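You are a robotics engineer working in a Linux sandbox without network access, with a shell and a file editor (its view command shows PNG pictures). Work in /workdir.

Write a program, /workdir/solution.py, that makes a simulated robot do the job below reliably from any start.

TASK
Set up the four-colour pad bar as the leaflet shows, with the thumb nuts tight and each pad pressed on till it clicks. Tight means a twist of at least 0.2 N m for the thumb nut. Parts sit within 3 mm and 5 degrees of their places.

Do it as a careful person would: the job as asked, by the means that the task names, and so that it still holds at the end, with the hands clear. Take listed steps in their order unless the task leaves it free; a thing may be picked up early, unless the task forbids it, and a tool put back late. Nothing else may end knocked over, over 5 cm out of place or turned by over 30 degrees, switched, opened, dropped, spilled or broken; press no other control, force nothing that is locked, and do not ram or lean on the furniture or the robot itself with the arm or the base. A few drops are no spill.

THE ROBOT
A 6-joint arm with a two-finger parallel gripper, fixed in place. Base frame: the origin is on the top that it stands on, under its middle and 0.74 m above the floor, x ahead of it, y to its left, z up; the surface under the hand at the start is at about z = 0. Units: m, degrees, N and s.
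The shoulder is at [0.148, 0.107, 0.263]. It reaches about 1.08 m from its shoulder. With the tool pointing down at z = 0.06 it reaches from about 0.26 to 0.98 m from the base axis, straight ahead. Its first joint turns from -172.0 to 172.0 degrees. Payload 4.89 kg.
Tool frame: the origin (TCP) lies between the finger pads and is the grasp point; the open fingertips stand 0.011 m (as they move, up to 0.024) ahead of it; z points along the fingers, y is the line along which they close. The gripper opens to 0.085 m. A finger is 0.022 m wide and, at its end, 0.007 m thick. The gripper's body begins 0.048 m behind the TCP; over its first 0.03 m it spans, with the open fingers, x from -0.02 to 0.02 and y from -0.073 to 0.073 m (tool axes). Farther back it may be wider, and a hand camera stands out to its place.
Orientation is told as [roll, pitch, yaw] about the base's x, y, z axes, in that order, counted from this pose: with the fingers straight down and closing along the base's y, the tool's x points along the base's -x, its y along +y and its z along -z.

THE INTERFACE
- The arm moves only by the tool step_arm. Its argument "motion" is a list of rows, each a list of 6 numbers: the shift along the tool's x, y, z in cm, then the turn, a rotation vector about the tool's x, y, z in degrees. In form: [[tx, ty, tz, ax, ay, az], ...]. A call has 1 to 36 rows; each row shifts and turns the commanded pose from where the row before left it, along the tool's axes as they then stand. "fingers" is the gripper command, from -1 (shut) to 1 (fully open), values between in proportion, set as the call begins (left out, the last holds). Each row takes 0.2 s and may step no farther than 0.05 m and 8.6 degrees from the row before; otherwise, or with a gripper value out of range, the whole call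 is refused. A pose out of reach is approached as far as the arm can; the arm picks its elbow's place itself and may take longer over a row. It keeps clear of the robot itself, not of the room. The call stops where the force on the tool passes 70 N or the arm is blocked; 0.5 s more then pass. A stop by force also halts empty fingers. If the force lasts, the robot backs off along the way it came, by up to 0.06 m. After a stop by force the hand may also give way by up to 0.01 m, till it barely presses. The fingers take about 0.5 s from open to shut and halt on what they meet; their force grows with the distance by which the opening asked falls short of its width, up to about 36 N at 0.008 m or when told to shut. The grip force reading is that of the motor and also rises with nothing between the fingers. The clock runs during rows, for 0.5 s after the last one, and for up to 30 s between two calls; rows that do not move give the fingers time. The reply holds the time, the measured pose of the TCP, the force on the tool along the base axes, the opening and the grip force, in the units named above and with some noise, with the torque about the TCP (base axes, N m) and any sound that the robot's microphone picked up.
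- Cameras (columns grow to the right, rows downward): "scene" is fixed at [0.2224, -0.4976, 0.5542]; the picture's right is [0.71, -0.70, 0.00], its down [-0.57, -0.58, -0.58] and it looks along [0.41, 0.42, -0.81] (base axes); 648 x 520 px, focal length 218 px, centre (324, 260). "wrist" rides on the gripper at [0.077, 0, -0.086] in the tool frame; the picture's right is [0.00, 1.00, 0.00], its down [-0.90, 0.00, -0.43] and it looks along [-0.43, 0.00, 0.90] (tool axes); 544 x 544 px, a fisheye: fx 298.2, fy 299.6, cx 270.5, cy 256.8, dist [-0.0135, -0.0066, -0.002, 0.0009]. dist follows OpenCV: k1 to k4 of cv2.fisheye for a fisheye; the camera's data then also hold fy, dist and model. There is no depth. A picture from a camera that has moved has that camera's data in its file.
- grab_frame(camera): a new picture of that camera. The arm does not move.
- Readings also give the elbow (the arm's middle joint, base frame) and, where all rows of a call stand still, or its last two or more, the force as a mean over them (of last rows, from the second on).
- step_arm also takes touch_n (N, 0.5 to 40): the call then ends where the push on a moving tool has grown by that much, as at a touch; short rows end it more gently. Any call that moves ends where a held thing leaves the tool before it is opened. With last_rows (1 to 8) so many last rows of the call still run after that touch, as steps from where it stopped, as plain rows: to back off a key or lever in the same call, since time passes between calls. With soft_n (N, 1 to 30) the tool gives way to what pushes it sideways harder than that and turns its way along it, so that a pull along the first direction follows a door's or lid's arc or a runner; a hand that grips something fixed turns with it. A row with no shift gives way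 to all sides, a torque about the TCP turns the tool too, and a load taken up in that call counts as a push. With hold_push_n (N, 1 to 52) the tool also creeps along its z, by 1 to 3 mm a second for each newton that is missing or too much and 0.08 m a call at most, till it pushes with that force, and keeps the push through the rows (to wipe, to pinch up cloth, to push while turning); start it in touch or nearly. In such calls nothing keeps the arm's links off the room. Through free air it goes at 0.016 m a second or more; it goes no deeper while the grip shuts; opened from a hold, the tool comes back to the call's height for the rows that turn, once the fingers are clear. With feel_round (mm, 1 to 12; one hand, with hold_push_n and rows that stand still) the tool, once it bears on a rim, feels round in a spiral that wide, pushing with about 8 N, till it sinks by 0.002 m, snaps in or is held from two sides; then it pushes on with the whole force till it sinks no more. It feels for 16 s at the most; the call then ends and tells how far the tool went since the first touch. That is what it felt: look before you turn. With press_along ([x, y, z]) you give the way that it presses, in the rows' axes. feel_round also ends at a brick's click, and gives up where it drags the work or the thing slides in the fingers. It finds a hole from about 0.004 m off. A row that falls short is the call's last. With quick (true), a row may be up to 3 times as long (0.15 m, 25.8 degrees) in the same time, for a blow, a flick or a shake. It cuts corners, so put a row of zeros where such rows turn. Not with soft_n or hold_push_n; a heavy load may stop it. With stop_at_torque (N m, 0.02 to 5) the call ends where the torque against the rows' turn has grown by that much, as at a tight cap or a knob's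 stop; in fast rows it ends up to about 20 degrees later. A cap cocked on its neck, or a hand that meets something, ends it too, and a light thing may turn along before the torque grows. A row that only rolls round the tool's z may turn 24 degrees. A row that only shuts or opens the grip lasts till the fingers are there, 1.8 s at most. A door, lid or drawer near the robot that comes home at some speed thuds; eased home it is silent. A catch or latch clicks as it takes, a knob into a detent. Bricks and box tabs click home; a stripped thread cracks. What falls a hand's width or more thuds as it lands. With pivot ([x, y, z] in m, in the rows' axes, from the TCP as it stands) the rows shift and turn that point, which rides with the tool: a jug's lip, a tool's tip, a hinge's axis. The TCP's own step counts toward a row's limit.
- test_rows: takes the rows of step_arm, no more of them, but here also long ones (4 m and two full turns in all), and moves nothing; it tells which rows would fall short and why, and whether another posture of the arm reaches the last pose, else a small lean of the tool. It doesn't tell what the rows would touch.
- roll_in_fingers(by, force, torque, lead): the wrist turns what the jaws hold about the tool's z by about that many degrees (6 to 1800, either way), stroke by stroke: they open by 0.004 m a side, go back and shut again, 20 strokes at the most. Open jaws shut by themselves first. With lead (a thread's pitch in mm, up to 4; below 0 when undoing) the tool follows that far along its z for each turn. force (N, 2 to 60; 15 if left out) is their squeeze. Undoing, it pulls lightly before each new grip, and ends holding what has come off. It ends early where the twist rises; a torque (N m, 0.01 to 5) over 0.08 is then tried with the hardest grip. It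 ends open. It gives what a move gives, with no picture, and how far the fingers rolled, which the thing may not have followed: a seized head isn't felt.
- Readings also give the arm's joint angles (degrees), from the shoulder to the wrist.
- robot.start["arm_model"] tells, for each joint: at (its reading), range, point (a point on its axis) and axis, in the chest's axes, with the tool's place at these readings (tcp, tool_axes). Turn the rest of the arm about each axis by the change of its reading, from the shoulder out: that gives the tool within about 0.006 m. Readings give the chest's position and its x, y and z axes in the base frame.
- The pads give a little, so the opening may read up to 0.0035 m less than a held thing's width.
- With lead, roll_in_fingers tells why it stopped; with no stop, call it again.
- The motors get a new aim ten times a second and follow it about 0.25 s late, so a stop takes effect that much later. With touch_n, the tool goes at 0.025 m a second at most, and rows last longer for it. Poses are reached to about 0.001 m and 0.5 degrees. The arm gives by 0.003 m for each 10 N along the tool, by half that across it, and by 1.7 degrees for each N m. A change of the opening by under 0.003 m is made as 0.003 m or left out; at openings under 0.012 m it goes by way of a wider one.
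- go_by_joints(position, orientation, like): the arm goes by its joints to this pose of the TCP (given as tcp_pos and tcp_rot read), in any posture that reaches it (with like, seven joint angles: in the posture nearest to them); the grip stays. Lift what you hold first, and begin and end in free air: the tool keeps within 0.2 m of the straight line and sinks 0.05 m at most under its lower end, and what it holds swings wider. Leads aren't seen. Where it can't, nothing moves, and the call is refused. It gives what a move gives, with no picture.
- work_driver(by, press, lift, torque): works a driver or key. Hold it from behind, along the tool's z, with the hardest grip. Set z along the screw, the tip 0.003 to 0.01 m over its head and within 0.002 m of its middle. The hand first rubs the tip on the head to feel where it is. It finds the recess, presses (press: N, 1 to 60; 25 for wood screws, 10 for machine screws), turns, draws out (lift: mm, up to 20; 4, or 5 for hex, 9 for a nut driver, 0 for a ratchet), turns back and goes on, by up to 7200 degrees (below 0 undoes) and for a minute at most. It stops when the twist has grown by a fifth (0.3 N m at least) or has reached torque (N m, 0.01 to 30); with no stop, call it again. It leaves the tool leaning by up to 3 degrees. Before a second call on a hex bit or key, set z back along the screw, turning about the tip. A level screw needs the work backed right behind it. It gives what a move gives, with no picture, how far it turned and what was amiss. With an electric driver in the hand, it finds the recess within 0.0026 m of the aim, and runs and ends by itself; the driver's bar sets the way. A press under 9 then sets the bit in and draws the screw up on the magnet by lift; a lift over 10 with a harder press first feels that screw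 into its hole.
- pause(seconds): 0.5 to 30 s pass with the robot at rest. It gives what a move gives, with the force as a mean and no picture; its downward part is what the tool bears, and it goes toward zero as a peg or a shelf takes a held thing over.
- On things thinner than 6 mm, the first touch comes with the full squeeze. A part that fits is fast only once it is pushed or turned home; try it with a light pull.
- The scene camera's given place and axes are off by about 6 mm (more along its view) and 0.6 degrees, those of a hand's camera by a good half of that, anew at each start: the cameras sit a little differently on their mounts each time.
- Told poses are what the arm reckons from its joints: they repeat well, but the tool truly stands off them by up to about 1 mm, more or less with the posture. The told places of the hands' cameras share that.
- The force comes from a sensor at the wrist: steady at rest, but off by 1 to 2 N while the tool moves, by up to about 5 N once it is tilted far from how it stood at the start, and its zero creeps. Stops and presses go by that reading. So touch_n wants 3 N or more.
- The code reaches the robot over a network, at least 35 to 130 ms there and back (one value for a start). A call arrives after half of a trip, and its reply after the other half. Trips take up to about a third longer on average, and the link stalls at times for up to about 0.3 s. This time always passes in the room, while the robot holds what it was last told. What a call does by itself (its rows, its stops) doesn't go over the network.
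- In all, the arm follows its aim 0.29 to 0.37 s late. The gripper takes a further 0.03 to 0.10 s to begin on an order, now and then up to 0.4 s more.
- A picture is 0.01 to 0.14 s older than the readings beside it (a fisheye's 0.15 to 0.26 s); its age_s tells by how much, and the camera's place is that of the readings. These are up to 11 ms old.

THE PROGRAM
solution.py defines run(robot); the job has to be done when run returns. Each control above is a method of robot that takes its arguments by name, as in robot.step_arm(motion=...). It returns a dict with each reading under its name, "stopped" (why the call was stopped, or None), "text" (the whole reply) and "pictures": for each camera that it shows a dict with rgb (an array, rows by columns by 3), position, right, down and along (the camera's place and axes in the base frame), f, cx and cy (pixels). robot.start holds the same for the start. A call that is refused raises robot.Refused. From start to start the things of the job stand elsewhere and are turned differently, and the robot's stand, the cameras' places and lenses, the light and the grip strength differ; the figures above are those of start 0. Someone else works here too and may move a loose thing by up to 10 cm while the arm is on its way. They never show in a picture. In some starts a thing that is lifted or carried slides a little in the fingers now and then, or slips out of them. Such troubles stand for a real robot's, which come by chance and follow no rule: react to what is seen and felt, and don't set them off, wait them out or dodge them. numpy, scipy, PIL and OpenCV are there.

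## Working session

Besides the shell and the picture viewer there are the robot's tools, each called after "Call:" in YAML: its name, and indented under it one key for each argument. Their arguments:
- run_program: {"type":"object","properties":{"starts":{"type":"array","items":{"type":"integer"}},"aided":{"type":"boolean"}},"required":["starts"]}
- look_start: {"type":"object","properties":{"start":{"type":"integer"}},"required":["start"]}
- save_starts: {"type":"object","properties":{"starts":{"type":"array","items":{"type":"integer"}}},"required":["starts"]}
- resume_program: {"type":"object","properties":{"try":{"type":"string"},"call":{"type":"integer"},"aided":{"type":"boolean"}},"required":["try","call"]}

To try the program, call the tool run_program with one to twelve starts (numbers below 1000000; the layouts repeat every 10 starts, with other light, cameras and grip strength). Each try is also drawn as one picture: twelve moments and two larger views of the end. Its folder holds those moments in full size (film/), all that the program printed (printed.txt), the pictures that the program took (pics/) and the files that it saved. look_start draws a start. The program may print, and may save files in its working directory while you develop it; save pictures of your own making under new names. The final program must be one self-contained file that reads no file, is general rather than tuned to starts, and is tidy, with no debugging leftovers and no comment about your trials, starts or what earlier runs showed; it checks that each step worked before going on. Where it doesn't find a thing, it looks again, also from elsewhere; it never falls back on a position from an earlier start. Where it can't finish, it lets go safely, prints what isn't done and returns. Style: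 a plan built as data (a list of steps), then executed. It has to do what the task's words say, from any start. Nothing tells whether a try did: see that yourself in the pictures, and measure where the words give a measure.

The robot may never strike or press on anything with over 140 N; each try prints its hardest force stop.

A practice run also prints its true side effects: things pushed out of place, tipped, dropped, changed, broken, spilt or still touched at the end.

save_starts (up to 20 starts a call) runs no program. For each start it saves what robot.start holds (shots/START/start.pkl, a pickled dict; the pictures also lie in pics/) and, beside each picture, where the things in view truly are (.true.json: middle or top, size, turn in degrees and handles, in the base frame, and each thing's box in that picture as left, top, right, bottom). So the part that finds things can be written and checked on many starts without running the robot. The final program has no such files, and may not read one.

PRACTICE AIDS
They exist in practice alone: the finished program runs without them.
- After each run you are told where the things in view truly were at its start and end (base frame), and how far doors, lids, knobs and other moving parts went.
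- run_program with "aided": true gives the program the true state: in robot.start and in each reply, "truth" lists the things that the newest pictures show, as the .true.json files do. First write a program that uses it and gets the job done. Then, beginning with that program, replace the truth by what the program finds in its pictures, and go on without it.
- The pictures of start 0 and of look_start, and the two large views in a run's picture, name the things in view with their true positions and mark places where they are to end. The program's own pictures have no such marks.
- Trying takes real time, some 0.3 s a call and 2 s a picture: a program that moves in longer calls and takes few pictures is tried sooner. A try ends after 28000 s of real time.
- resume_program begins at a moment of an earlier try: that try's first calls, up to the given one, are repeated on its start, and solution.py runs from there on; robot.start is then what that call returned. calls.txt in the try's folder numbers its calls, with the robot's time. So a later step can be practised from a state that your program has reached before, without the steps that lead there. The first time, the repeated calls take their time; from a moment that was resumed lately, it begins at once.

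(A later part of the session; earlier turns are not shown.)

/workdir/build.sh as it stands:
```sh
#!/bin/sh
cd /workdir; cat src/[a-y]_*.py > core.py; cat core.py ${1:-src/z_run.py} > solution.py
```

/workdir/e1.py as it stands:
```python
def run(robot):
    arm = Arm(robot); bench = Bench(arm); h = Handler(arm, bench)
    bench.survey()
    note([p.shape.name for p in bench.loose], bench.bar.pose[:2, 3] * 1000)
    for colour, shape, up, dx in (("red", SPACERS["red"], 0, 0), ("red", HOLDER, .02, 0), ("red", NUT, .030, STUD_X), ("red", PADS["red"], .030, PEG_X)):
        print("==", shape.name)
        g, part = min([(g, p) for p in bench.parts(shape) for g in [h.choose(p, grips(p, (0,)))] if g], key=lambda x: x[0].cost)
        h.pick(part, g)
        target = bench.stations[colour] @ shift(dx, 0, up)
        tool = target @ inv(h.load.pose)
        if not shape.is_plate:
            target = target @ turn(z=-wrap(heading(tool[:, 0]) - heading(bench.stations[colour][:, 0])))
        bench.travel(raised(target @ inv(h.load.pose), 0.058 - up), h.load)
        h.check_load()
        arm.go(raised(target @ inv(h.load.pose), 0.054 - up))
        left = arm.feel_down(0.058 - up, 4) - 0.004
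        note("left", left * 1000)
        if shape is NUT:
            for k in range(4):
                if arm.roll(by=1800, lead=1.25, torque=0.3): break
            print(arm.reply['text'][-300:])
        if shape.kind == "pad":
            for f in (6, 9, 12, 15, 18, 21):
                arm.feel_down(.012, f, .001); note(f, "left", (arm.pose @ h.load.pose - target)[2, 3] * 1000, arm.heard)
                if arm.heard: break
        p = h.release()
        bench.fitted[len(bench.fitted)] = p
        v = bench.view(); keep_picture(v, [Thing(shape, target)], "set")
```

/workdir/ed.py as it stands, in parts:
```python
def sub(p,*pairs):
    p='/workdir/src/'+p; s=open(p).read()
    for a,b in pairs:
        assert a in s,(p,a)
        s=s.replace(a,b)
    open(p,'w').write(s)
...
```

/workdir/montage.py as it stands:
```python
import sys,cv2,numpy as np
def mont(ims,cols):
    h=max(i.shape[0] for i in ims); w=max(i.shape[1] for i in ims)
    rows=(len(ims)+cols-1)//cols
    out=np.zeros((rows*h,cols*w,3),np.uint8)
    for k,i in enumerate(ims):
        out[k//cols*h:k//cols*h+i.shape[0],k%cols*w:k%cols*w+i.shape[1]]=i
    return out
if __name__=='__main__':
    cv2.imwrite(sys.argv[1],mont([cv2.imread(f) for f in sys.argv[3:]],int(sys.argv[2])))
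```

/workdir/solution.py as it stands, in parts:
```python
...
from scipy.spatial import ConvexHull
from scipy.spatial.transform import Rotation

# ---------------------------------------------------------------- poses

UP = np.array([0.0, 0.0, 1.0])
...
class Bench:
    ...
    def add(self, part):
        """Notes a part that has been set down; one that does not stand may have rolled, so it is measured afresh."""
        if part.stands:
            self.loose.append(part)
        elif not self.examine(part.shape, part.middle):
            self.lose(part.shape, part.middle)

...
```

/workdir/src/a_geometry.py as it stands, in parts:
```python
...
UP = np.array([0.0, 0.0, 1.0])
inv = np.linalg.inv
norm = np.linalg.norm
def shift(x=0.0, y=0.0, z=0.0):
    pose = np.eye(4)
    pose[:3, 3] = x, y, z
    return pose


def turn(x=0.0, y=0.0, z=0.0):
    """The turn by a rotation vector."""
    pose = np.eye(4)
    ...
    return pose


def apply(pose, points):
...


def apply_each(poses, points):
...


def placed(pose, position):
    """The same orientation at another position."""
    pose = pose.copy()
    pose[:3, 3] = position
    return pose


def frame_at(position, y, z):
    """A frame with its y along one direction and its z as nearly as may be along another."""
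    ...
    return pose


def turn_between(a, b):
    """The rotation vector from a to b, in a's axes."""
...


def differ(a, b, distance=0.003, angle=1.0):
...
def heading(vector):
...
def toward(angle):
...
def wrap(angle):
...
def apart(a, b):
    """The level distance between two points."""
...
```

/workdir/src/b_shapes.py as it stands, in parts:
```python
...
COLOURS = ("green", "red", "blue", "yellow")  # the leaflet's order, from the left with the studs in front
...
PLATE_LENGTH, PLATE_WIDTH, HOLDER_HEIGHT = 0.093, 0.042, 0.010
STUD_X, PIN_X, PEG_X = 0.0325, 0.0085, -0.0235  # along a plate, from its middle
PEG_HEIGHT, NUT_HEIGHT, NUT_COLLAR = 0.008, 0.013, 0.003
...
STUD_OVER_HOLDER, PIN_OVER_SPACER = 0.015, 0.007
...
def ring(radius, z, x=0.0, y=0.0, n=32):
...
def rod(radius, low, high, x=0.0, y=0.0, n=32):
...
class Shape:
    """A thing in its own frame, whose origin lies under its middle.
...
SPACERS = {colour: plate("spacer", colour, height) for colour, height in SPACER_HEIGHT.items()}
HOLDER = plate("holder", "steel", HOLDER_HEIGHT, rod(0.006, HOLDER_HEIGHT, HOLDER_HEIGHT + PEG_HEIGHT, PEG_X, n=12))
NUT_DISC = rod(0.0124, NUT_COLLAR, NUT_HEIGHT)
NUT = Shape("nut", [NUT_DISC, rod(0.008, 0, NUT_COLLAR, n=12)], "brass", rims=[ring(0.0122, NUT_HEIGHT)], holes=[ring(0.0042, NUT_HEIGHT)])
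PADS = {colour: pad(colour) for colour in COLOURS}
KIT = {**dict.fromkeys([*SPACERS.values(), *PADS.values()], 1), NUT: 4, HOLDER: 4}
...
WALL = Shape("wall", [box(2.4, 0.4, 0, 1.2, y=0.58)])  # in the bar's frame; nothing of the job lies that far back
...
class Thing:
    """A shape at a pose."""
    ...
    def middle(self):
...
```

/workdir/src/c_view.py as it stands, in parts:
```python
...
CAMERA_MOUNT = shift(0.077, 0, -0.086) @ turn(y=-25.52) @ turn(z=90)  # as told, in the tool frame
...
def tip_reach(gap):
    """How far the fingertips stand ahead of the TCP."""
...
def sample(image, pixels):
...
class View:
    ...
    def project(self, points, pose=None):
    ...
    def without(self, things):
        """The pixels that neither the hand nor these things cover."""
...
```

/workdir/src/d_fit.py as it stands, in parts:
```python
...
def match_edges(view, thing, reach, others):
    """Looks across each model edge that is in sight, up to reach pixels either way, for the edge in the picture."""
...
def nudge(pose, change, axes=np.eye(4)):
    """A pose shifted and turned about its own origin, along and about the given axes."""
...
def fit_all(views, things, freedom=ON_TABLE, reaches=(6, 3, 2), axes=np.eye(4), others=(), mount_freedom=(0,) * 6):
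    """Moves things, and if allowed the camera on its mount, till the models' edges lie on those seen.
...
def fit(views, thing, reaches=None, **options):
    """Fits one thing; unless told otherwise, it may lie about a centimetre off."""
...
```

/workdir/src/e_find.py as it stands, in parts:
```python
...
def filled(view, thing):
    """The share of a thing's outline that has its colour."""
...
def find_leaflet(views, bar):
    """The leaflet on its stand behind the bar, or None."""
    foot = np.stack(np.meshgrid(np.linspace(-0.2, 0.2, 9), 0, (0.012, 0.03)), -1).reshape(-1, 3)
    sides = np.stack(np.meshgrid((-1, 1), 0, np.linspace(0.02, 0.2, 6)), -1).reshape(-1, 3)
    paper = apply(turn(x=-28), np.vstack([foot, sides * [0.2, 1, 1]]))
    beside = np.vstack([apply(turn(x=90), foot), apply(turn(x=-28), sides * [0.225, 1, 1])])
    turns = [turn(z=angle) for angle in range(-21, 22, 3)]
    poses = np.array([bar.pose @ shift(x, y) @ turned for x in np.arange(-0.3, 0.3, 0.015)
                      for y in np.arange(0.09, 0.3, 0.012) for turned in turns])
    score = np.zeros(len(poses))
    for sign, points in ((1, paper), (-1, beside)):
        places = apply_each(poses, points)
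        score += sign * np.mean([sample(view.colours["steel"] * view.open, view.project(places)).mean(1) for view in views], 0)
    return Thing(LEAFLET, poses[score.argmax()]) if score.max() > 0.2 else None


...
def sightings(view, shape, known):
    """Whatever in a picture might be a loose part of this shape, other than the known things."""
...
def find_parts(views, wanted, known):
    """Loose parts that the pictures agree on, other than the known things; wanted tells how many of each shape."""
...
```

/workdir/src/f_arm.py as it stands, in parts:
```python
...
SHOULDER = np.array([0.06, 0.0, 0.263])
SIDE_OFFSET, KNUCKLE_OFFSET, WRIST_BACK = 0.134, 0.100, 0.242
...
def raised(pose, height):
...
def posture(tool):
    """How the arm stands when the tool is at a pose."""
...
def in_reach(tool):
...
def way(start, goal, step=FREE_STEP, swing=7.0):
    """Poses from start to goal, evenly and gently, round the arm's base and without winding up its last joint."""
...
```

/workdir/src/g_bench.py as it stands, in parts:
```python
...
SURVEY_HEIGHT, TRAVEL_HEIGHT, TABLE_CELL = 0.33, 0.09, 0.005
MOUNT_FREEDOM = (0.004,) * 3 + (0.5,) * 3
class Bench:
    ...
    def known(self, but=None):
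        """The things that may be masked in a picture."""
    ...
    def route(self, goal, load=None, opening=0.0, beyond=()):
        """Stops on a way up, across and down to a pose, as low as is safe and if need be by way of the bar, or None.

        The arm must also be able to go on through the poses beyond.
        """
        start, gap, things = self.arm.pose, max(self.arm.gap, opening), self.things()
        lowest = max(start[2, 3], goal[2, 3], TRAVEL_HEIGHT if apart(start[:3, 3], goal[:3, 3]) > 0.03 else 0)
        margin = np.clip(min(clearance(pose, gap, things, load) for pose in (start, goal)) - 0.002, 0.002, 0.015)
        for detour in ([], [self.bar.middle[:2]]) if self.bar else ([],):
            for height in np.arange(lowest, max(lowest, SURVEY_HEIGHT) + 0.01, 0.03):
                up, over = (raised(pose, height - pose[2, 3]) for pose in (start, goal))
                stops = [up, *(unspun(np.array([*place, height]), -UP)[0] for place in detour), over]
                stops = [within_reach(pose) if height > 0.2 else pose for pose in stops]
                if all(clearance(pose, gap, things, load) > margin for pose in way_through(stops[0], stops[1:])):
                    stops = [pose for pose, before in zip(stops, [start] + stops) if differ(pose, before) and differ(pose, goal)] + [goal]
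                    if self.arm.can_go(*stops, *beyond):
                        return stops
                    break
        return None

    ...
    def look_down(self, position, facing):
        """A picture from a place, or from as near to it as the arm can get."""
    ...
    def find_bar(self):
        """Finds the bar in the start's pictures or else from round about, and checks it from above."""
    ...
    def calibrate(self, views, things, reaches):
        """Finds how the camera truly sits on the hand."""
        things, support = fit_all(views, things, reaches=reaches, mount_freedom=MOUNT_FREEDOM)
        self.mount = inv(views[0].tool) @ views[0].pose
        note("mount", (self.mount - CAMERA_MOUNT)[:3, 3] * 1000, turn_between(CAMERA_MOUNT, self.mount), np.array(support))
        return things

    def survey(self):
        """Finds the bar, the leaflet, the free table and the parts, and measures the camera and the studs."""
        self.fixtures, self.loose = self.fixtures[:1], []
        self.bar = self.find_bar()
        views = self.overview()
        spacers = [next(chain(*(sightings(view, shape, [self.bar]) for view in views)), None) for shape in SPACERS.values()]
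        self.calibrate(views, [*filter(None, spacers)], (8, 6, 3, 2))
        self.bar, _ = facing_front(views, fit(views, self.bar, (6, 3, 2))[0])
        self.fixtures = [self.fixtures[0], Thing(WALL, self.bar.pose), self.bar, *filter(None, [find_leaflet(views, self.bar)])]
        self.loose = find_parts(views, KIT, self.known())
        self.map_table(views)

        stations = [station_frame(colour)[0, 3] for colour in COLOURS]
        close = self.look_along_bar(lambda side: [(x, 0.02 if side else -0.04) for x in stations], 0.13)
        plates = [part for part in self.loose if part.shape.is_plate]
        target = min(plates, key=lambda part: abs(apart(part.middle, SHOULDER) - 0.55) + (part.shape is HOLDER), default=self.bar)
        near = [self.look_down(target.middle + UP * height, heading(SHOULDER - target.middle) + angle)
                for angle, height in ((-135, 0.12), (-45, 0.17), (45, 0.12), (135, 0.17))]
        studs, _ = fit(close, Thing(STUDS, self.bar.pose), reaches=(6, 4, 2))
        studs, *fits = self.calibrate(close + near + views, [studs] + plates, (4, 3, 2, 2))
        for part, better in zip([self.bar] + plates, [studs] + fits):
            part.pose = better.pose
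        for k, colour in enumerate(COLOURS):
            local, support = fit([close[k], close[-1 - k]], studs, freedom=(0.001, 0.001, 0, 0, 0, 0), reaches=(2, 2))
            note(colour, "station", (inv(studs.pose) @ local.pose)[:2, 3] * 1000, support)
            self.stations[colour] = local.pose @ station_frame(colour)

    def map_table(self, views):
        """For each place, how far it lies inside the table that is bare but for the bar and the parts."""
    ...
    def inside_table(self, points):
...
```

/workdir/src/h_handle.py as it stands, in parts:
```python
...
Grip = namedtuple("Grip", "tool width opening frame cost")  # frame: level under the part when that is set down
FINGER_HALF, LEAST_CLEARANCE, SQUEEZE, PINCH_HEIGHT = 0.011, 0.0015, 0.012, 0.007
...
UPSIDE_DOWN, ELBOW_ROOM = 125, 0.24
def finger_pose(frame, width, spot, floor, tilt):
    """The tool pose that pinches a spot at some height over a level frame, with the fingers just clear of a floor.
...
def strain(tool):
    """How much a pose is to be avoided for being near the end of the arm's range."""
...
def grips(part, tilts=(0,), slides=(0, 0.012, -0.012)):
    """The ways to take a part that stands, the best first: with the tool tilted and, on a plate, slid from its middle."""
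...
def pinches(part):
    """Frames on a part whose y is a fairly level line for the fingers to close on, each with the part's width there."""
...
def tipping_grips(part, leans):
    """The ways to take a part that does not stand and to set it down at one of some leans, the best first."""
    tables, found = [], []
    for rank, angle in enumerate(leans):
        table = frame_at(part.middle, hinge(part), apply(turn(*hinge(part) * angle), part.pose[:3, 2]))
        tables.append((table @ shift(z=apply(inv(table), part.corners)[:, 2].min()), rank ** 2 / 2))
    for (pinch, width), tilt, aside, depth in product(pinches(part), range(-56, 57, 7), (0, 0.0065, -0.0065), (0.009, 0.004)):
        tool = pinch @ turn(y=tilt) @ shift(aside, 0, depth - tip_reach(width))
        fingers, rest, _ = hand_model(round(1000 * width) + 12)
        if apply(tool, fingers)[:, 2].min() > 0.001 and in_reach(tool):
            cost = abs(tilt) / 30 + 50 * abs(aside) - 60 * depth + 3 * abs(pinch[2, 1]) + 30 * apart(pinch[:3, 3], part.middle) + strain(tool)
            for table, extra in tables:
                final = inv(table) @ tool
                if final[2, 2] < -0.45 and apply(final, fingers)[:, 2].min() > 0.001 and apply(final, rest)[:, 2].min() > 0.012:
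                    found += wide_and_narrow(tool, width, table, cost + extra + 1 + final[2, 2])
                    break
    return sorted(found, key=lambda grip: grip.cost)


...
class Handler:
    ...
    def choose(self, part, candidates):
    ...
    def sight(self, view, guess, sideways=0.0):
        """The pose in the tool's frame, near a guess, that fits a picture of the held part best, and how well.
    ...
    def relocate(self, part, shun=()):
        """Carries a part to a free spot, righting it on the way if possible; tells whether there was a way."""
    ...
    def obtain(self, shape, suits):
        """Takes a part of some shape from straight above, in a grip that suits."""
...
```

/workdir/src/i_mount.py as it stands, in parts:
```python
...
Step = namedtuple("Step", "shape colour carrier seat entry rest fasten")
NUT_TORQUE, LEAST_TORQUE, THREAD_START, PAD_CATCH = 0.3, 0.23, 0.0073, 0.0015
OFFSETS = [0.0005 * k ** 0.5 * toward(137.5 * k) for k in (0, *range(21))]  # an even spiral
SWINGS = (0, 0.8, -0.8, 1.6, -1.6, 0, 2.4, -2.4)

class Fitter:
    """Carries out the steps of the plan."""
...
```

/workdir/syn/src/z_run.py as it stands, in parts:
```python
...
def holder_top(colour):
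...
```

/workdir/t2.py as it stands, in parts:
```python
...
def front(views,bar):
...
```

```bash
cd /workdir && export OMP_NUM_THREADS=1 OPENBLAS_NUM_THREADS=1; python w10.py "[273]" 2>&1 | cut -c1-150
```

```text
273 FAIL 0 there is no way to grip the green spacer [([-0.323, 0.103], np.float64(0.18), 0)] [('R', 'red spacer', 10, 0, 0), ('S', 'there is no way to
    grips 12 presses 78 feasible 20 ways 0 room 0.049 inside [0.06]
```

View /workdir/v/a.png

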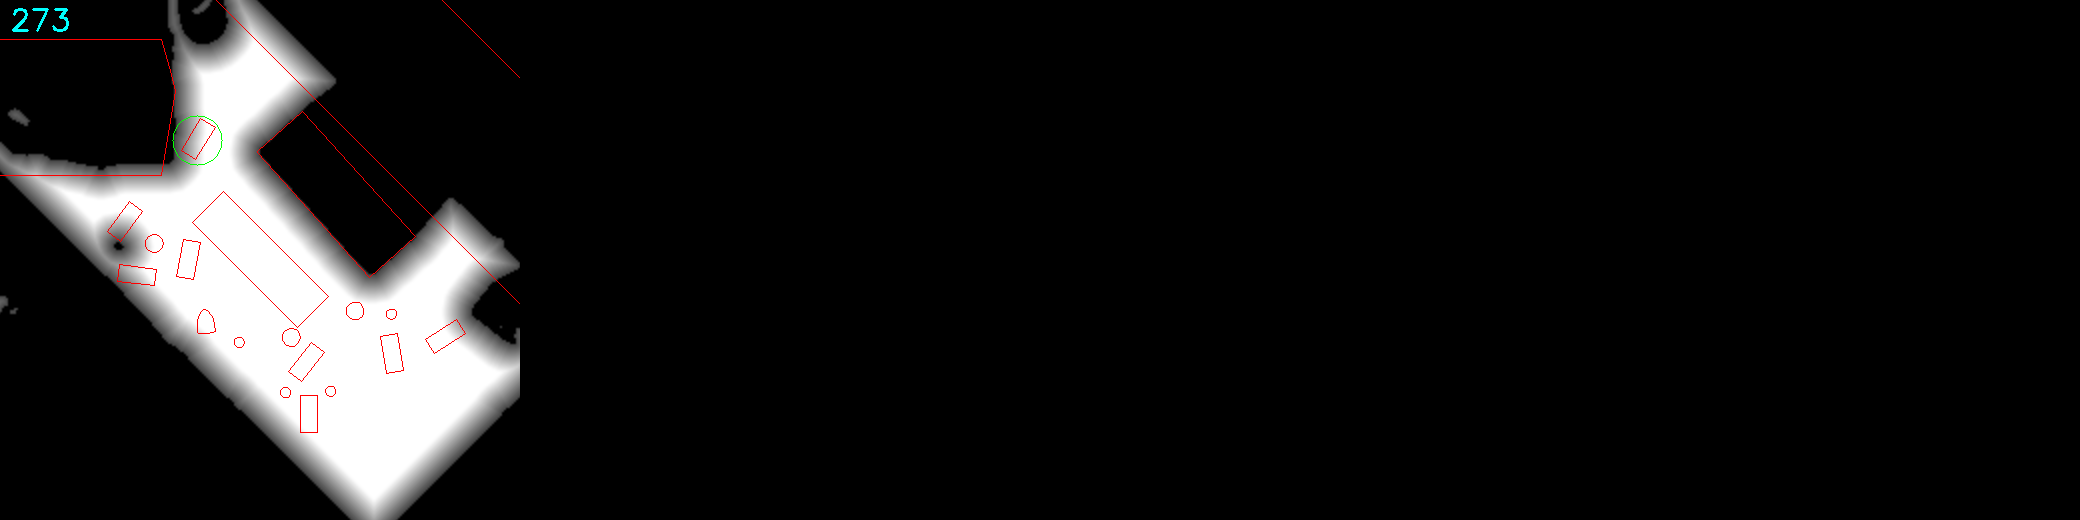

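```bash
cd /workdir && sleep 575; wc -l syn_c.txt
```

```text
186 syn_c.txt
```

```bash
cd /workdir && sleep 575; wc -l syn_c.txt; grep -v "ok [0-9]* \[\]" syn_c.txt | cut -c1-330
```

```text
268 syn_c.txt
273 FAIL 0 there is no way to grip the green spacer [([-0.323, 0.103], np.float64(0.18), 0)] [('R', 'red spacer', 10, 0, 0), ('S', 'there is no way to grip the green spacer'), ('S', 'there is no way to grip the green spacer')]
```

```bash
cd /workdir && pkill -f w9.py; cat > final.sh <<'EOF'
#!/bin/sh
cd /workdir
cat src/[a-i]_*.py src/z_run.py | grep -v -E '^\s*(note|log|trace|keep_picture|dump_state)\(' | python -c "
import sys,re
print(re.sub(r'\n{4,}','\n\n\n',sys.stdin.read()).replace('\n\n# -----','\n\n\n# -----').replace('\n\n\n\n# ---','\n\n\n# ---').replace('Rotation\n\n\n# ---','Rotation\n\n# ---').rstrip())" > solution.py
python -c "import solution"
EOF
chmod +x final.sh; ./final.sh; wc solution.py; python - <<'EOF'
import ast,re
s=open('/workdir/solution.py').read(); t=ast.parse(s)
names=re.findall(r'\w+',s)
from collections import Counter
c=Counter(names)
defs=set()
for n in ast.walk(t):
    if isinstance(n,(ast.FunctionDef,ast.ClassDef)): defs.add(n.name)
    if isinstance(n,ast.Name) and isinstance(n.ctx,ast.Store): defs.add(n.id)
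    if isinstance(n,ast.alias): defs.add(n.asname or n.name)
    if isinstance(n,ast.Attribute) and isinstance(n.ctx,ast.Store): defs.add(n.attr)
print([d for d in defs if c[d]<2])
for f in ast.walk(t):
    if isinstance(f,ast.FunctionDef):
        st={n.id for n in ast.walk(f) if isinstance(n,ast.Name) and isinstance(n.ctx,ast.Store)}|{a.arg for a in f.args.args}
        ld={n.id for n in ast.walk(f) if isinstance(n,ast.Name) and isinstance(n.ctx,ast.Load)}
        if st-ld-{'_','self'}: print(f.name,st-ld-{'_','self'})
L=[(i+1,len(l)) for i,l in enumerate(s.split('\n')) if len(l)>120]
print(len(L),sorted(x[1] for x in L))
EOF
which black ruff pyflakes autopep8 yapf; grep -n -i "note\|debug\|trial\|run 0\|layout" solution.py | cut -c1-140
```

```text
 1701 10486 85912 solution.py
['run']
calibrate {'support'}
survey {'support'}
52 [121, 121, 121, 122, 122, 122, 123, 123, 123, 123, 123, 123, 123, 123, 124, 124, 125, 125, 125, 126, 126, 126, 126, 127, 128, 128, 128, 128, 128, 128, 129, 129, 129, 130, 130, 131, 131, 131, 132, 132, 132, 132, 133, 134, 134, 135, 137, 138, 139, 140, 141, 142]
815:        """Notes a reply's readings and gives the reason for which the call stopped, if it did."""
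1070:        """Notes that a part was last seen at a place and has to be looked for."""
1114:        """Notes a part that has been set down; one that does not stand may have rolled, so it is measured afresh."""
1577:        """Looks at a part on the bar and tells how far it stands above its seat. Notes how the holder under it lies."""which: no black in (/usr/local/sbin:/usr/local/bin:/usr/sbin:/usr/bin:/sbin:/bin)
which: no ruff in (/usr/local/sbin:/usr/local/bin:/usr/sbin:/usr/bin:/sbin:/bin)
which: no pyflakes in (/usr/local/sbin:/usr/local/bin:/usr/sbin:/usr/bin:/sbin:/bin)
which: no autopep8 in (/usr/local/sbin:/usr/local/bin:/usr/sbin:/usr/bin:/sbin:/bin)
which: no yapf in (/usr/local/sbin:/usr/local/bin:/usr/sbin:/usr/bin:/sbin:/bin)
```

```bash
cd /workdir && for f in src/[a-i]_*.py src/z_run.py; do awk -v f=$(basename $f) 'length>120 && $0 !~ /^ *(note|log|trace|keep_picture|dump_state)\(/ {print f":"NR":"$0}' $f; done
```

```text
b_shapes.py:71:    return Shape(kind, [body, *extras], colour, rims=[body[4:]], holes=[ring(0.0043, height, STUD_X), ring(0.0033, height, PIN_X)])
b_shapes.py:87:    return [rod(0.004, 0, height + HOLDER_HEIGHT + STUD_OVER_HOLDER, STUD_X, n=24), rod(0.003, 0, height + PIN_OVER_SPACER, PIN_X, n=24)]
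b_shapes.py:98:NUT = Shape("nut", [NUT_DISC, rod(0.008, 0, NUT_COLLAR, n=12)], "brass", rims=[ring(0.0122, NUT_HEIGHT)], holes=[ring(0.0042, NUT_HEIGHT)])
c_view.py:64:        beige = some[(some[:, 1] > 0.1) & (some[:, 1] < 0.35) & (some[:, 0] > -0.02) & (some[:, 0] < 0.16) & (some[:, 2] > 4.2)]
c_view.py:98:        flat = rays @ np.array([across, np.cross(across, along) / norm(along)]).T / np.maximum(rays @ along, 1e-6)[:, None]
d_fit.py:79:        found.append([x[shown] for x in (points, normals, pixels + normals * np.clip(offset, -reach, reach)[:, None], weights)])
d_fit.py:102:        matches = [(view, k, match_edges(view, thing, reach, others)) for view in views for k, thing in enumerate(things)]
d_fit.py:129:    things, support = fit_all(views, [thing], reaches=reaches or [*np.geomspace(widest, 2, 4).round().astype(int), 2], **options)
e_find.py:17:    outside = np.maximum(abs(c * x + s * y) - length / 2, abs(c * y - s * x) - width / 2) if length else np.hypot(x, y) - width / 2
e_find.py:105:        marks += sign * np.mean([sample(view.light, view.project(apply_each(poses, points))).mean(1) for view in views], 0)
e_find.py:121:        score += sign * np.mean([sample(view.colours["steel"] * view.open, view.project(places)).mean(1) for view in views], 0)
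e_find.py:229:    parts = [Thing(shape, pose @ turn(x=180 * (shape.is_plate and pose[2, 2] < 0)) @ shift(*-centre)) for pose in poses[:120]]
f_arm.py:74:    efforts = [max(norm(a[:3, 3] - b[:3, 3]) / step, norm(turn_between(a, b)) / swing) + 1e-9 for a, b in zip(poses, poses[1:])]
f_arm.py:85:    return [[*(100 * (inv(a) @ b)[:3, 3]).tolist(), *turn_between(a, b).tolist()] for a, b in zip([start] + poses, poses)]
f_arm.py:180:    joints = np.array([stand.wrist, stand.knuckle, stand.knuckle + 0.03 * stand.side, stand.knuckle - SIDE_OFFSET * stand.side])
g_bench.py:42:                    stops = [pose for pose, before in zip(stops, [start] + stops) if differ(pose, before) and differ(pose, goal)] + [goal]
g_bench.py:66:        """Pictures from places in the bar's frame, out with the camera toward its back and home with it toward its front."""
g_bench.py:80:                yield find_bar(self.look_down(SHOULDER * [1, 1, 0] + 0.55 * toward(bearing) + UP * SURVEY_HEIGHT, bearing + 180))
g_bench.py:104:        spacers = [next(chain(*(sightings(view, shape, [self.bar]) for view in views)), None) for shape in SPACERS.values()]
g_bench.py:107:        self.fixtures = [self.fixtures[0], Thing(WALL, self.bar.pose), self.bar, *filter(None, [find_leaflet(views, self.bar)])]
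g_bench.py:114:        target = min(plates, key=lambda part: abs(apart(part.middle, SHOULDER) - 0.55) + (part.shape is HOLDER), default=self.bar)
g_bench.py:129:        votes = sum(sample((view.colours["table"] - 0.6) * view.without(self.known()), view.project(self.places)) for view in views)
g_bench.py:158:        there = support > 0.4 and alike > 0.75 or support > 0.75 and filled(view, better) > 0.9 or support > 0.55 and not part.stands
h_handle.py:21:    return frame @ shift(z=spot) @ turn(x=180) @ turn(y=tilt) @ shift(np.sign(tilt) * aside, 0, depth - tip_reach(width))
h_handle.py:35:    """The ways to take a part that stands, the best first: with the tool tilted and, on a plate, slid from its middle."""
h_handle.py:38:    floors = (NUT_COLLAR,) if shape is NUT else (0.0015, 0.0075) if shape.is_plate and shape.height > 0.01 else (0.0015,)
h_handle.py:40:        tool = finger_pose(part.pose @ shift(slide) @ turn(z=facing), shape.width, max(PINCH_HEIGHT, floor + 0.004), floor, tilt)
h_handle.py:62:    return [(frame_at(apply(pose, spot), side * line, -UP), width) for spot, line, width in lines for side in (1, -1) if abs(line[2]) < 0.45]
h_handle.py:71:    for (pinch, width), tilt, aside, depth in product(pinches(part), range(-56, 57, 7), (0, 0.0065, -0.0065), (0.009, 0.004)):
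h_handle.py:75:            cost = abs(tilt) / 30 + 50 * abs(aside) - 60 * depth + 3 * abs(pinch[2, 1]) + 30 * apart(pinch[:3, 3], part.middle) + strain(tool)
h_handle.py:78:                if final[2, 2] < -0.45 and apply(final, fingers)[:, 2].min() > 0.001 and apply(final, rest)[:, 2].min() > 0.012:
h_handle.py:98:            found.append(Grip(tool, 0.0, 0.0, plate_part.pose, tilt / 15 + strain(tool) + 40 * max(0.42 - posture(tool).radius, 0)))
h_handle.py:241:            guesses = [nudge(before, (0, 0, z, 0, pitch, 0)) for z, pitch in product((0, 0.004, 0.008, 0.013, 0.018), (0, -7, 7))]
h_handle.py:242:            pose, support = max([(pose, support + 0.05), *(self.sight(view, guess) for guess in guesses)], key=lambda pair: pair[1])
h_handle.py:260:        """Roomy places on the table that the arm reaches with ease: well apart, near the hand and away from some parts."""
h_handle.py:262:            return apart(spot, self.arm.pose[:3, 3]) + 10 * sum(max(ELBOW_ROOM + 0.05 - apart(spot, part.middle), 0) for part in shun)
h_handle.py:266:        spots = spots[(abs(norm((spots - SHOULDER)[:, :2], axis=1) - 0.6) < 0.2) & (bench.inside_table(spots).ravel() > 0.07)]
h_handle.py:274:        """Tool poses that set the load down on a free spot: as is meant and handy or, failing that, as it lay before."""
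h_handle.py:282:                yield from islice((tool for tool in islice(clear, 3) if bench.route(raised(tool, 0.065), load, beyond=(tool,))), 1)
h_handle.py:322:                    aside = max(abs(wrap(heading(moved.middle - SHOULDER) - heading(bench.bar.middle - SHOULDER))) - 25, 0)
h_handle.py:360:        """Carries off the nearest of the parts that hem one in, those toward the arm first; tells whether there was a way."""
h_handle.py:362:        others = [other for other in self.bench.loose if other is not part and apart(other.middle, part.middle) < ELBOW_ROOM]
h_handle.py:363:        return any(self.relocate(other, [part]) for other in sorted(others, key=lambda other: apart(other.middle, before)))
h_handle.py:370:            choices = [(self.choose(part, [grip for grip in grips(part) if suits(part, grip)]), part) for part in parts if part.stands]
i_mount.py:34:        return (self.bench.fitted[step.carrier, step.colour].pose if step.carrier else self.bench.stations[step.colour]) @ step.seat
i_mount.py:37:        """The tool with its open fingertips at a height over a seat, closing across the holder, with the wrist at ease."""
i_mount.py:45:        handler.obtain(step.shape, lambda part, grip: not step.shape.is_plate or in_reach(seat @ inv(part.pose) @ grip.tool))
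i_mount.py:58:        """Lowers the load till it comes to rest, feeling for the stud or peg and then, by turning a plate, for the pin."""
i_mount.py:89:        fits = (fit([view], Thing(shape, raised(seat, height)), (4, 3, 2, 2), others=others, freedom=(0.0001, 0.0003, 0.005, 0, 0, 1))
z_run.py:12:    *(Step(NUT, c, None, shift(STUD_X, 0, holder_top(c)), STUD_OVER_HOLDER, THREAD_START, Fitter.tighten) for c in COLOURS),
z_run.py:13:    *(Step(PADS[c], c, HOLDER, shift(PEG_X, 0, HOLDER_HEIGHT), PEG_HEIGHT, PAD_CATCH, Fitter.press_home) for c in COLOURS),
z_run.py:54:        print(f"Stopped, because {setback}. Not done:", ", ".join(f"the {step.shape.kind} of the {step.colour} station" for step in undone))
```

```bash
cd /workdir && cp -r src src_before_wrap && python - <<'EOF'
from ed import *
sub('b_shapes.py',
('''    return Shape(kind, [body, *extras], colour, rims=[body[4:]], holes=[ring(0.0043, height, STUD_X), ring(0.0033, height, PIN_X)])
''','''    holes = [ring(0.0043, height, STUD_X), ring(0.0033, height, PIN_X)]
    return Shape(kind, [body, *extras], colour, rims=[body[4:]], holes=holes)
'''),
('''    return [rod(0.004, 0, height + HOLDER_HEIGHT + STUD_OVER_HOLDER, STUD_X, n=24), rod(0.003, 0, height + PIN_OVER_SPACER, PIN_X, n=24)]
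''','''    return [rod(0.004, 0, height + HOLDER_HEIGHT + STUD_OVER_HOLDER, STUD_X, n=24),
            rod(0.003, 0, height + PIN_OVER_SPACER, PIN_X, n=24)]
'''),
('''NUT_DISC = rod(0.0124, NUT_COLLAR, NUT_HEIGHT)
NUT = Shape("nut", [NUT_DISC, rod(0.008, 0, NUT_COLLAR, n=12)], "brass", rims=[ring(0.0122, NUT_HEIGHT)], holes=[ring(0.0042, NUT_HEIGHT)])
''','''NUT = Shape("nut", [rod(0.0124, NUT_COLLAR, NUT_HEIGHT), rod(0.008, 0, NUT_COLLAR, n=12)], "brass",
            rims=[ring(0.0122, NUT_HEIGHT)], holes=[ring(0.0042, NUT_HEIGHT)])
'''))
sub('c_view.py',
('''        beige = some[(some[:, 1] > 0.1) & (some[:, 1] < 0.35) & (some[:, 0] > -0.02) & (some[:, 0] < 0.16) & (some[:, 2] > 4.2)]
''','''        beige = some[((some > (-0.02, 0.1, 4.2)) & (some < (0.16, 0.35, np.inf))).all(1)]
'''),
('''        flat = rays @ np.array([across, np.cross(across, along) / norm(along)]).T / np.maximum(rays @ along, 1e-6)[:, None]
''','''        axes = np.array([across, np.cross(across, along) / norm(along)])
        flat = rays @ axes.T / np.maximum(rays @ along, 1e-6)[:, None]
'''))
sub('d_fit.py',
('''        found.append([x[shown] for x in (points, normals, pixels + normals * np.clip(offset, -reach, reach)[:, None], weights)])
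''','''        matches = pixels + normals * np.clip(offset, -reach, reach)[:, None]
        found.append([column[shown] for column in (points, normals, matches, weights)])
'''),
('''        matches = [(view, k, match_edges(view, thing, reach, others)) for view in views for k, thing in enumerate(things)]
''','''        matches = [(view, k, match_edges(view, thing, reach, others))
                   for view in views for k, thing in enumerate(things)]
'''),
('''    things, support = fit_all(views, [thing], reaches=reaches or [*np.geomspace(widest, 2, 4).round().astype(int), 2], **options)
''','''    reaches = reaches or [*np.geomspace(widest, 2, 4).round().astype(int), 2]
    things, support = fit_all(views, [thing], reaches=reaches, **options)
'''))
sub('e_find.py',
('''    outside = np.maximum(abs(c * x + s * y) - length / 2, abs(c * y - s * x) - width / 2) if length else np.hypot(x, y) - width / 2
''','''    if length:
        outside = np.maximum(abs(c * x + s * y) - length / 2, abs(c * y - s * x) - width / 2)
    else:
        outside = np.hypot(x, y) - width / 2
'''),
('''        marks += sign * np.mean([sample(view.light, view.project(apply_each(poses, points))).mean(1) for view in views], 0)
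''','''        places = apply_each(poses, points)
        marks += sign * np.mean([sample(view.light, view.project(places)).mean(1) for view in views], 0)
'''),
('''        score += sign * np.mean([sample(view.colours["steel"] * view.open, view.project(places)).mean(1) for view in views], 0)
''','''        white = [sample(view.colours["steel"] * view.open, view.project(places)).mean(1) for view in views]
        score += sign * np.mean(white, 0)
'''),
('''    parts = [Thing(shape, pose @ turn(x=180 * (shape.is_plate and pose[2, 2] < 0)) @ shift(*-centre)) for pose in poses[:120]]
''','''    poses = [pose @ turn(x=180) if shape.is_plate and pose[2, 2] < 0 else pose for pose in poses[:120]]
    parts = [Thing(shape, pose @ shift(*-centre)) for pose in poses]
'''))
sub('f_arm.py',
('''    efforts = [max(norm(a[:3, 3] - b[:3, 3]) / step, norm(turn_between(a, b)) / swing) + 1e-9 for a, b in zip(poses, poses[1:])]
''','''    efforts = [max(norm(a[:3, 3] - b[:3, 3]) / step, norm(turn_between(a, b)) / swing) + 1e-9
               for a, b in zip(poses, poses[1:])]
'''),
('''    return [[*(100 * (inv(a) @ b)[:3, 3]).tolist(), *turn_between(a, b).tolist()] for a, b in zip([start] + poses, poses)]
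''','''    return [np.r_[100 * (inv(a) @ b)[:3, 3], turn_between(a, b)].tolist() for a, b in zip([start] + poses, poses)]
'''),
('''    joints = np.array([stand.wrist, stand.knuckle, stand.knuckle + 0.03 * stand.side, stand.knuckle - SIDE_OFFSET * stand.side])
''','''    joints = np.array([stand.wrist, *(stand.knuckle + offset * stand.side for offset in (0, 0.03, -SIDE_OFFSET))])
'''))
sub('g_bench.py',
('''                    stops = [pose for pose, before in zip(stops, [start] + stops) if differ(pose, before) and differ(pose, goal)] + [goal]
''','''                    stops = [pose for pose, before in zip(stops, [start] + stops)
                             if differ(pose, before) and differ(pose, goal)] + [goal]
'''),
('''"""Pictures from places in the bar's frame, out with the camera toward its back and home with it toward its front."""''',
 '''"""Pictures from places in the bar's frame: out with the camera toward its back, home with it turned round."""'''),
('''                yield find_bar(self.look_down(SHOULDER * [1, 1, 0] + 0.55 * toward(bearing) + UP * SURVEY_HEIGHT, bearing + 180))
''','''                place = SHOULDER + 0.55 * toward(bearing)
                yield find_bar(self.look_down([*place[:2], SURVEY_HEIGHT], bearing + 180))
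'''),
('''        spacers = [next(chain(*(sightings(view, shape, [self.bar]) for view in views)), None) for shape in SPACERS.values()]
''','''        spacers = [next((part for view in views for part in sightings(view, shape, [self.bar])), None)
                   for shape in SPACERS.values()]
'''),
('''        self.fixtures = [self.fixtures[0], Thing(WALL, self.bar.pose), self.bar, *filter(None, [find_leaflet(views, self.bar)])]
        self.loose = find_parts(views, KIT, self.known())
        self.map_table(views)

''','''        self.fixtures += filter(None, [Thing(WALL, self.bar.pose), self.bar, find_leaflet(views, self.bar)])
        self.loose = find_parts(views, KIT, self.known())
        self.map_table(views)
        self.measure_stations(views)

    def measure_stations(self, views):
        """Adds close pictures of the studs and of a plate to the overview, and measures camera and studs with all."""
'''),
('''        target = min(plates, key=lambda part: abs(apart(part.middle, SHOULDER) - 0.55) + (part.shape is HOLDER), default=self.bar)
''','''        target = min(plates or [self.bar],
                     key=lambda part: abs(apart(part.middle, SHOULDER) - 0.55) + (part.shape is HOLDER))
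'''),
('''        votes = sum(sample((view.colours["table"] - 0.6) * view.without(self.known()), view.project(self.places)) for view in views)
''','''        votes = sum(sample((view.colours["table"] - 0.6) * view.without(self.known()), view.project(self.places))
                    for view in views)
'''),
('''        there = support > 0.4 and alike > 0.75 or support > 0.75 and filled(view, better) > 0.9 or support > 0.55 and not part.stands
''','''        there = (support > 0.4 and alike > 0.75 or support > 0.75 and filled(view, better) > 0.9
                 or support > 0.55 and not part.stands)
'''),
('''        things, support = fit_all(views, things, reaches=reaches, mount_freedom=MOUNT_FREEDOM)
''','''        things, _ = fit_all(views, things, reaches=reaches, mount_freedom=MOUNT_FREEDOM)
'''),
('turn_between(CAMERA_MOUNT, self.mount), np.array(support))','turn_between(CAMERA_MOUNT, self.mount))'),
('local, support = fit([close[k]','local, _ = fit([close[k]'),
('[:2, 3] * 1000, support)\n            self.stations','[:2, 3] * 1000)\n            self.stations'))
sub('h_handle.py',
('''    return frame @ shift(z=spot) @ turn(x=180) @ turn(y=tilt) @ shift(np.sign(tilt) * aside, 0, depth - tip_reach(width))
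''','''    pinch = frame @ shift(z=spot) @ turn(x=180) @ turn(y=tilt)
    return pinch @ shift(np.sign(tilt) * aside, 0, depth - tip_reach(width))
'''),
('''"""The ways to take a part that stands, the best first: with the tool tilted and, on a plate, slid from its middle."""''',
 '''"""The ways to take a part that stands, the best first: at some tilts and, on a plate, slid from its middle."""'''),
('''    floors = (NUT_COLLAR,) if shape is NUT else (0.0015, 0.0075) if shape.is_plate and shape.height > 0.01 else (0.0015,)
''','''    floors = [NUT_COLLAR if shape is NUT else 0.0015] + [0.0075] * (shape.is_plate and shape.height > 0.01)
'''),
('''        tool = finger_pose(part.pose @ shift(slide) @ turn(z=facing), shape.width, max(PINCH_HEIGHT, floor + 0.004), floor, tilt)
''','''        frame = part.pose @ shift(slide) @ turn(z=facing)
        tool = finger_pose(frame, shape.width, max(PINCH_HEIGHT, floor + 0.004), floor, tilt)
'''),
('''    return [(frame_at(apply(pose, spot), side * line, -UP), width) for spot, line, width in lines for side in (1, -1) if abs(line[2]) < 0.45]
''','''    return [(frame_at(apply(pose, spot), side * line, -UP), width)
            for spot, line, width in lines for side in (1, -1) if abs(line[2]) < 0.45]
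'''),
('''    for (pinch, width), tilt, aside, depth in product(pinches(part), range(-56, 57, 7), (0, 0.0065, -0.0065), (0.009, 0.004)):
''','''    tilts, asides, depths = range(-56, 57, 7), (0, 0.0065, -0.0065), (0.009, 0.004)
    for (pinch, width), tilt, aside, depth in product(pinches(part), tilts, asides, depths):
'''),
('''        if apply(tool, fingers)[:, 2].min() > 0.001 and in_reach(tool):
''','''        if lowest(tool, fingers) > 0.001 and in_reach(tool):
'''),
('''            cost = abs(tilt) / 30 + 50 * abs(aside) - 60 * depth + 3 * abs(pinch[2, 1]) + 30 * apart(pinch[:3, 3], part.middle) + strain(tool)
''','''            cost = abs(tilt) / 30 + 50 * abs(aside) - 60 * depth + strain(tool)
            cost += 3 * abs(pinch[2, 1]) + 30 * apart(pinch[:3, 3], part.middle)
'''),
('apply(final, fingers)[:, 2].min() > 0.001 and apply(final, rest)[:, 2].min() > 0.012','lowest(final, fingers) > 0.001 and lowest(final, rest) > 0.012'),
('shift(z=apply(inv(table), part.corners)[:, 2].min())','shift(z=lowest(inv(table), part.corners))'),
('''            found.append(Grip(tool, 0.0, 0.0, plate_part.pose, tilt / 15 + strain(tool) + 40 * max(0.42 - posture(tool).radius, 0)))
''','''            cost = tilt / 15 + strain(tool) + 40 * max(0.42 - posture(tool).radius, 0)
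            found.append(Grip(tool, 0.0, 0.0, plate_part.pose, cost))
'''),
('''            guesses = [nudge(before, (0, 0, z, 0, pitch, 0)) for z, pitch in product((0, 0.004, 0.008, 0.013, 0.018), (0, -7, 7))]
            pose, support = max([(pose, support + 0.05), *(self.sight(view, guess) for guess in guesses)], key=lambda pair: pair[1])
            pose, support = max([(pose, support + 0.1), self.sight(view, pose, 0.005)], key=lambda pair: pair[1])
''','''            slides = product((0, 0.004, 0.008, 0.013, 0.018), (0, -7, 7))
            fits = [self.sight(view, nudge(before, (0, 0, z, 0, pitch, 0))) for z, pitch in slides]
            pose, support = best_fit([(pose, support + 0.05), *fits])
            pose, support = best_fit([(pose, support + 0.1), self.sight(view, pose, 0.005)])
'''),
('''"""Roomy places on the table that the arm reaches with ease: well apart, near the hand and away from some parts."""''',
 '''"""Roomy places on the table that the arm reaches with ease: well apart, near the hand, far from some parts."""'''),
('''            return apart(spot, self.arm.pose[:3, 3]) + 10 * sum(max(ELBOW_ROOM + 0.05 - apart(spot, part.middle), 0) for part in shun)
''','''            crowding = sum(max(ELBOW_ROOM + 0.05 - apart(spot, part.middle), 0) for part in shun)
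            return apart(spot, self.arm.pose[:3, 3]) + 10 * crowding
'''),
('''        spots = spots[(abs(norm((spots - SHOULDER)[:, :2], axis=1) - 0.6) < 0.2) & (bench.inside_table(spots).ravel() > 0.07)]
''','''        spots = spots[abs(norm((spots - SHOULDER)[:, :2], axis=1) - 0.6) < 0.2]
        spots = spots[bench.inside_table(spots).ravel() > 0.07]
'''),
('''"""Tool poses that set the load down on a free spot: as is meant and handy or, failing that, as it lay before."""''',
 '''"""Tool poses that set the load on a free spot: as is meant and handy or, failing that, as it lay before."""'''),
('''                yield from islice((tool for tool in islice(clear, 3) if bench.route(raised(tool, 0.065), load, beyond=(tool,))), 1)
''','''                reached = (tool for tool in islice(clear, 3) if bench.route(raised(tool, 0.065), load, beyond=[tool]))
                yield from islice(reached, 1)
'''),
('''                    aside = max(abs(wrap(heading(moved.middle - SHOULDER) - heading(bench.bar.middle - SHOULDER))) - 25, 0)
''','''                    bearing = wrap(heading(moved.middle - SHOULDER) - heading(bench.bar.middle - SHOULDER))
                    aside = max(abs(bearing) - 25, 0)
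'''),
('''"""Carries off the nearest of the parts that hem one in, those toward the arm first; tells whether there was a way."""''',
 '''"""Carries off a neighbour that hems a part in, those toward the arm first; tells whether there was a way."""'''),
('''        others = [other for other in self.bench.loose if other is not part and apart(other.middle, part.middle) < ELBOW_ROOM]
        return any(self.relocate(other, [part]) for other in sorted(others, key=lambda other: apart(other.middle, before)))
''','''        others = sorted(self.bench.loose, key=lambda other: apart(other.middle, before))
        return any(self.relocate(other, [part]) for other in others
                   if other is not part and apart(other.middle, part.middle) < ELBOW_ROOM)
'''),
('''            choices = [(self.choose(part, [grip for grip in grips(part) if suits(part, grip)]), part) for part in parts if part.stands]
''','''            choices = [(self.choose(part, [grip for grip in grips(part) if suits(part, grip)]), part)
                       for part in parts if part.stands]
'''))
sub('a_geometry.py',('''def placed(pose, position):''','''def lowest(pose, points):
    return apply(pose, points)[:, 2].min()


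def placed(pose, position):'''))
sub('g_bench.py',('''        lowest = max(start[2, 3]''','''        least = max(start[2, 3]'''),('np.arange(lowest, max(lowest, SURVEY_HEIGHT)','np.arange(least, max(least, SURVEY_HEIGHT)'))
open('src/d_fit.py','a').write('''

def best_fit(fits):
    return max(fits, key=lambda pair: pair[1])
''')
sub('i_mount.py',
('''        return (self.bench.fitted[step.carrier, step.colour].pose if step.carrier else self.bench.stations[step.colour]) @ step.seat
''','''        if step.carrier:
            return self.bench.fitted[step.carrier, step.colour].pose @ step.seat
        return self.bench.stations[step.colour] @ step.seat
'''),
('''"""The tool with its open fingertips at a height over a seat, closing across the holder, with the wrist at ease."""''',
 '''"""The tool with its open fingertips at a height over a seat, closing across the holder, the wrist at ease."""'''),
('''        handler.obtain(step.shape, lambda part, grip: not step.shape.is_plate or in_reach(seat @ inv(part.pose) @ grip.tool))
        if not step.shape.is_plate:
''','''        is_round = not step.shape.is_plate
        handler.obtain(step.shape, lambda part, grip: is_round or in_reach(seat @ inv(part.pose) @ grip.tool))
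        if is_round:
'''),
('''"""Lowers the load till it comes to rest, feeling for the stud or peg and then, by turning a plate, for the pin."""''',
 '''"""Lowers the load till it rests, feeling for the stud or peg and then, by turning a plate, for the pin."""'''),
('''        fits = (fit([view], Thing(shape, raised(seat, height)), (4, 3, 2, 2), others=others, freedom=(0.0001, 0.0003, 0.005, 0, 0, 1))
                for height in (0, 0.004, 0.008))
        seen, support = max(fits, key=lambda pair: pair[1])
''','''        guesses = (Thing(shape, raised(seat, height)) for height in (0, 0.004, 0.008))
        seen, support = best_fit(fit([view], guess, (4, 3, 2, 2), others=others, freedom=ON_STUD) for guess in guesses)
'''),
('''SWINGS = (''','''ON_STUD = (0.0001, 0.0003, 0.005, 0, 0, 1)  # how free a fitted part's pose is
SWINGS = ('''))
sub('z_run.py',
('''    *(Step(NUT, c, None, shift(STUD_X, 0, holder_top(c)), STUD_OVER_HOLDER, THREAD_START, Fitter.tighten) for c in COLOURS),
    *(Step(PADS[c], c, HOLDER, shift(PEG_X, 0, HOLDER_HEIGHT), PEG_HEIGHT, PAD_CATCH, Fitter.press_home) for c in COLOURS),
''','''    *(Step(NUT, c, None, shift(STUD_X, 0, holder_top(c)), STUD_OVER_HOLDER, THREAD_START, Fitter.tighten)
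      for c in COLOURS),
    *(Step(PADS[c], c, HOLDER, shift(PEG_X, 0, HOLDER_HEIGHT), PEG_HEIGHT, PAD_CATCH, Fitter.press_home)
      for c in COLOURS),
'''),
('''        print(f"Stopped, because {setback}. Not done:", ", ".join(f"the {step.shape.kind} of the {step.colour} station" for step in undone))
''','''        names = ", ".join(f"the {step.shape.kind} of the {step.colour} station" for step in undone)
        print(f"Stopped, because {setback}. Not done: {names}.")
'''))
EOF
./final.sh; awk 'length>120' solution.py; wc solution.py; sed -n '/def survey/,/def map_table/p' solution.py; sed -n '/^def persist/,$p' solution.py
```

```text
 1750 10557 86806 solution.py
    def survey(self):
        """Finds the bar, the leaflet, the free table and the parts, and measures the camera and the studs."""
        self.fixtures, self.loose = self.fixtures[:1], []
        self.bar = self.find_bar()
        views = self.overview()
        spacers = [next((part for view in views for part in sightings(view, shape, [self.bar])), None)
                   for shape in SPACERS.values()]
        self.calibrate(views, [*filter(None, spacers)], (8, 6, 3, 2))
        self.bar, _ = facing_front(views, fit(views, self.bar, (6, 3, 2))[0])
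        self.fixtures += filter(None, [Thing(WALL, self.bar.pose), self.bar, find_leaflet(views, self.bar)])
        self.loose = find_parts(views, KIT, self.known())
        self.map_table(views)
        self.measure_stations(views)

    def measure_stations(self, views):
        """Adds close pictures of the studs and of a plate to the overview, and measures camera and studs with all."""
        stations = [station_frame(colour)[0, 3] for colour in COLOURS]
        close = self.look_along_bar(lambda side: [(x, 0.02 if side else -0.04) for x in stations], 0.13)
        plates = [part for part in self.loose if part.shape.is_plate]
        target = min(plates or [self.bar],
                     key=lambda part: abs(apart(part.middle, SHOULDER) - 0.55) + (part.shape is HOLDER))
        near = [self.look_down(target.middle + UP * height, heading(SHOULDER - target.middle) + angle)
                for angle, height in ((-135, 0.12), (-45, 0.17), (45, 0.12), (135, 0.17))]
        studs, _ = fit(close, Thing(STUDS, self.bar.pose), reaches=(6, 4, 2))
        studs, *fits = self.calibrate(close + near + views, [studs] + plates, (4, 3, 2, 2))
        for part, better in zip([self.bar] + plates, [studs] + fits):
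            part.pose = better.pose
        for k, colour in enumerate(COLOURS):
            local, _ = fit([close[k], close[-1 - k]], studs, freedom=(0.001, 0.001, 0, 0, 0, 0), reaches=(2, 2))
            self.stations[colour] = local.pose @ station_frame(colour)

    def map_table(self, views):
def persist(action, recover):
    """Tries an action, recovering after each setback; gives the last setback if it never works."""
    for number in range(ATTEMPTS):
        try:
            if number:
                recover()
            action()
            return None
        except Exception as setback:  # a refused call or an unreadable picture counts as one, too
            last = setback
    return last


def execute(plan, fitter):
    """Carries out the steps in their order; gives those that are not done and the reason."""
    for number, step in enumerate(plan):
        setback = persist(lambda: fitter.carry_out(step), fitter.free_hand)
        if setback:
            return plan[number:], setback
    return [], None


def run(robot):
    arm = Arm(robot)
    bench = Bench(arm)
    fitter = Fitter(arm, bench)
    setback = persist(bench.survey, fitter.back_off)
    undone, setback = (PLAN, setback) if setback else execute(PLAN, fitter)
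    if persist(fitter.free_hand, fitter.back_off):
        fitter.let_go()
    if undone:
        names = ", ".join(f"the {step.shape.kind} of the {step.colour} station" for step in undone)
        print(f"Stopped, because {setback}. Not done: {names}.")
    else:
        print("The pad bar is set up: every nut is tight and every pad has clicked.")
```

```bash
cd /workdir && ./build.sh && export OMP_NUM_THREADS=1 OPENBLAS_NUM_THREADS=1 && python w9.py "[26,40,29]"
```

```text
Traceback (most recent call last):
  File "/workdir/w9.py", line 59, in <module>
    for s in eval(sys.argv[1]): trial(s)
                                ~~~~~^^^
  File "/workdir/w9.py", line 44, in trial
    h.obtain(step.shape,lambda part,grip: not step.shape.is_plate or in_reach(seat@inv(part.pose)@grip.tool))
    ~~~~~~~~^^^^^^^^^^^^^^^^^^^^^^^^^^^^^^^^^^^^^^^^^^^^^^^^^^^^^^^^^^^^^^^^^^^^^^^^^^^^^^^^^^^^^^^^^^^^^^^^^
  File "/workdir/core.py", line 1548, in obtain
    choices = [(self.choose(part, [grip for grip in grips(part) if suits(part, grip)]), part)
                                                    ~~~~~^^^^^^
  File "/workdir/core.py", line 1205, in grips
    floors = [NUT_COLLAR if shape is NUT else 0.0015] + [0.0075] * (shape.is_plate and shape.height > 0.01)
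                                                        ~~~~~~~~~^~~~~~~~~~~~~~~~~~~~~~~~~~~~~~~~~~~~~~~~~~
TypeError: can't multiply sequence by non-int of type 'numpy.bool'
```

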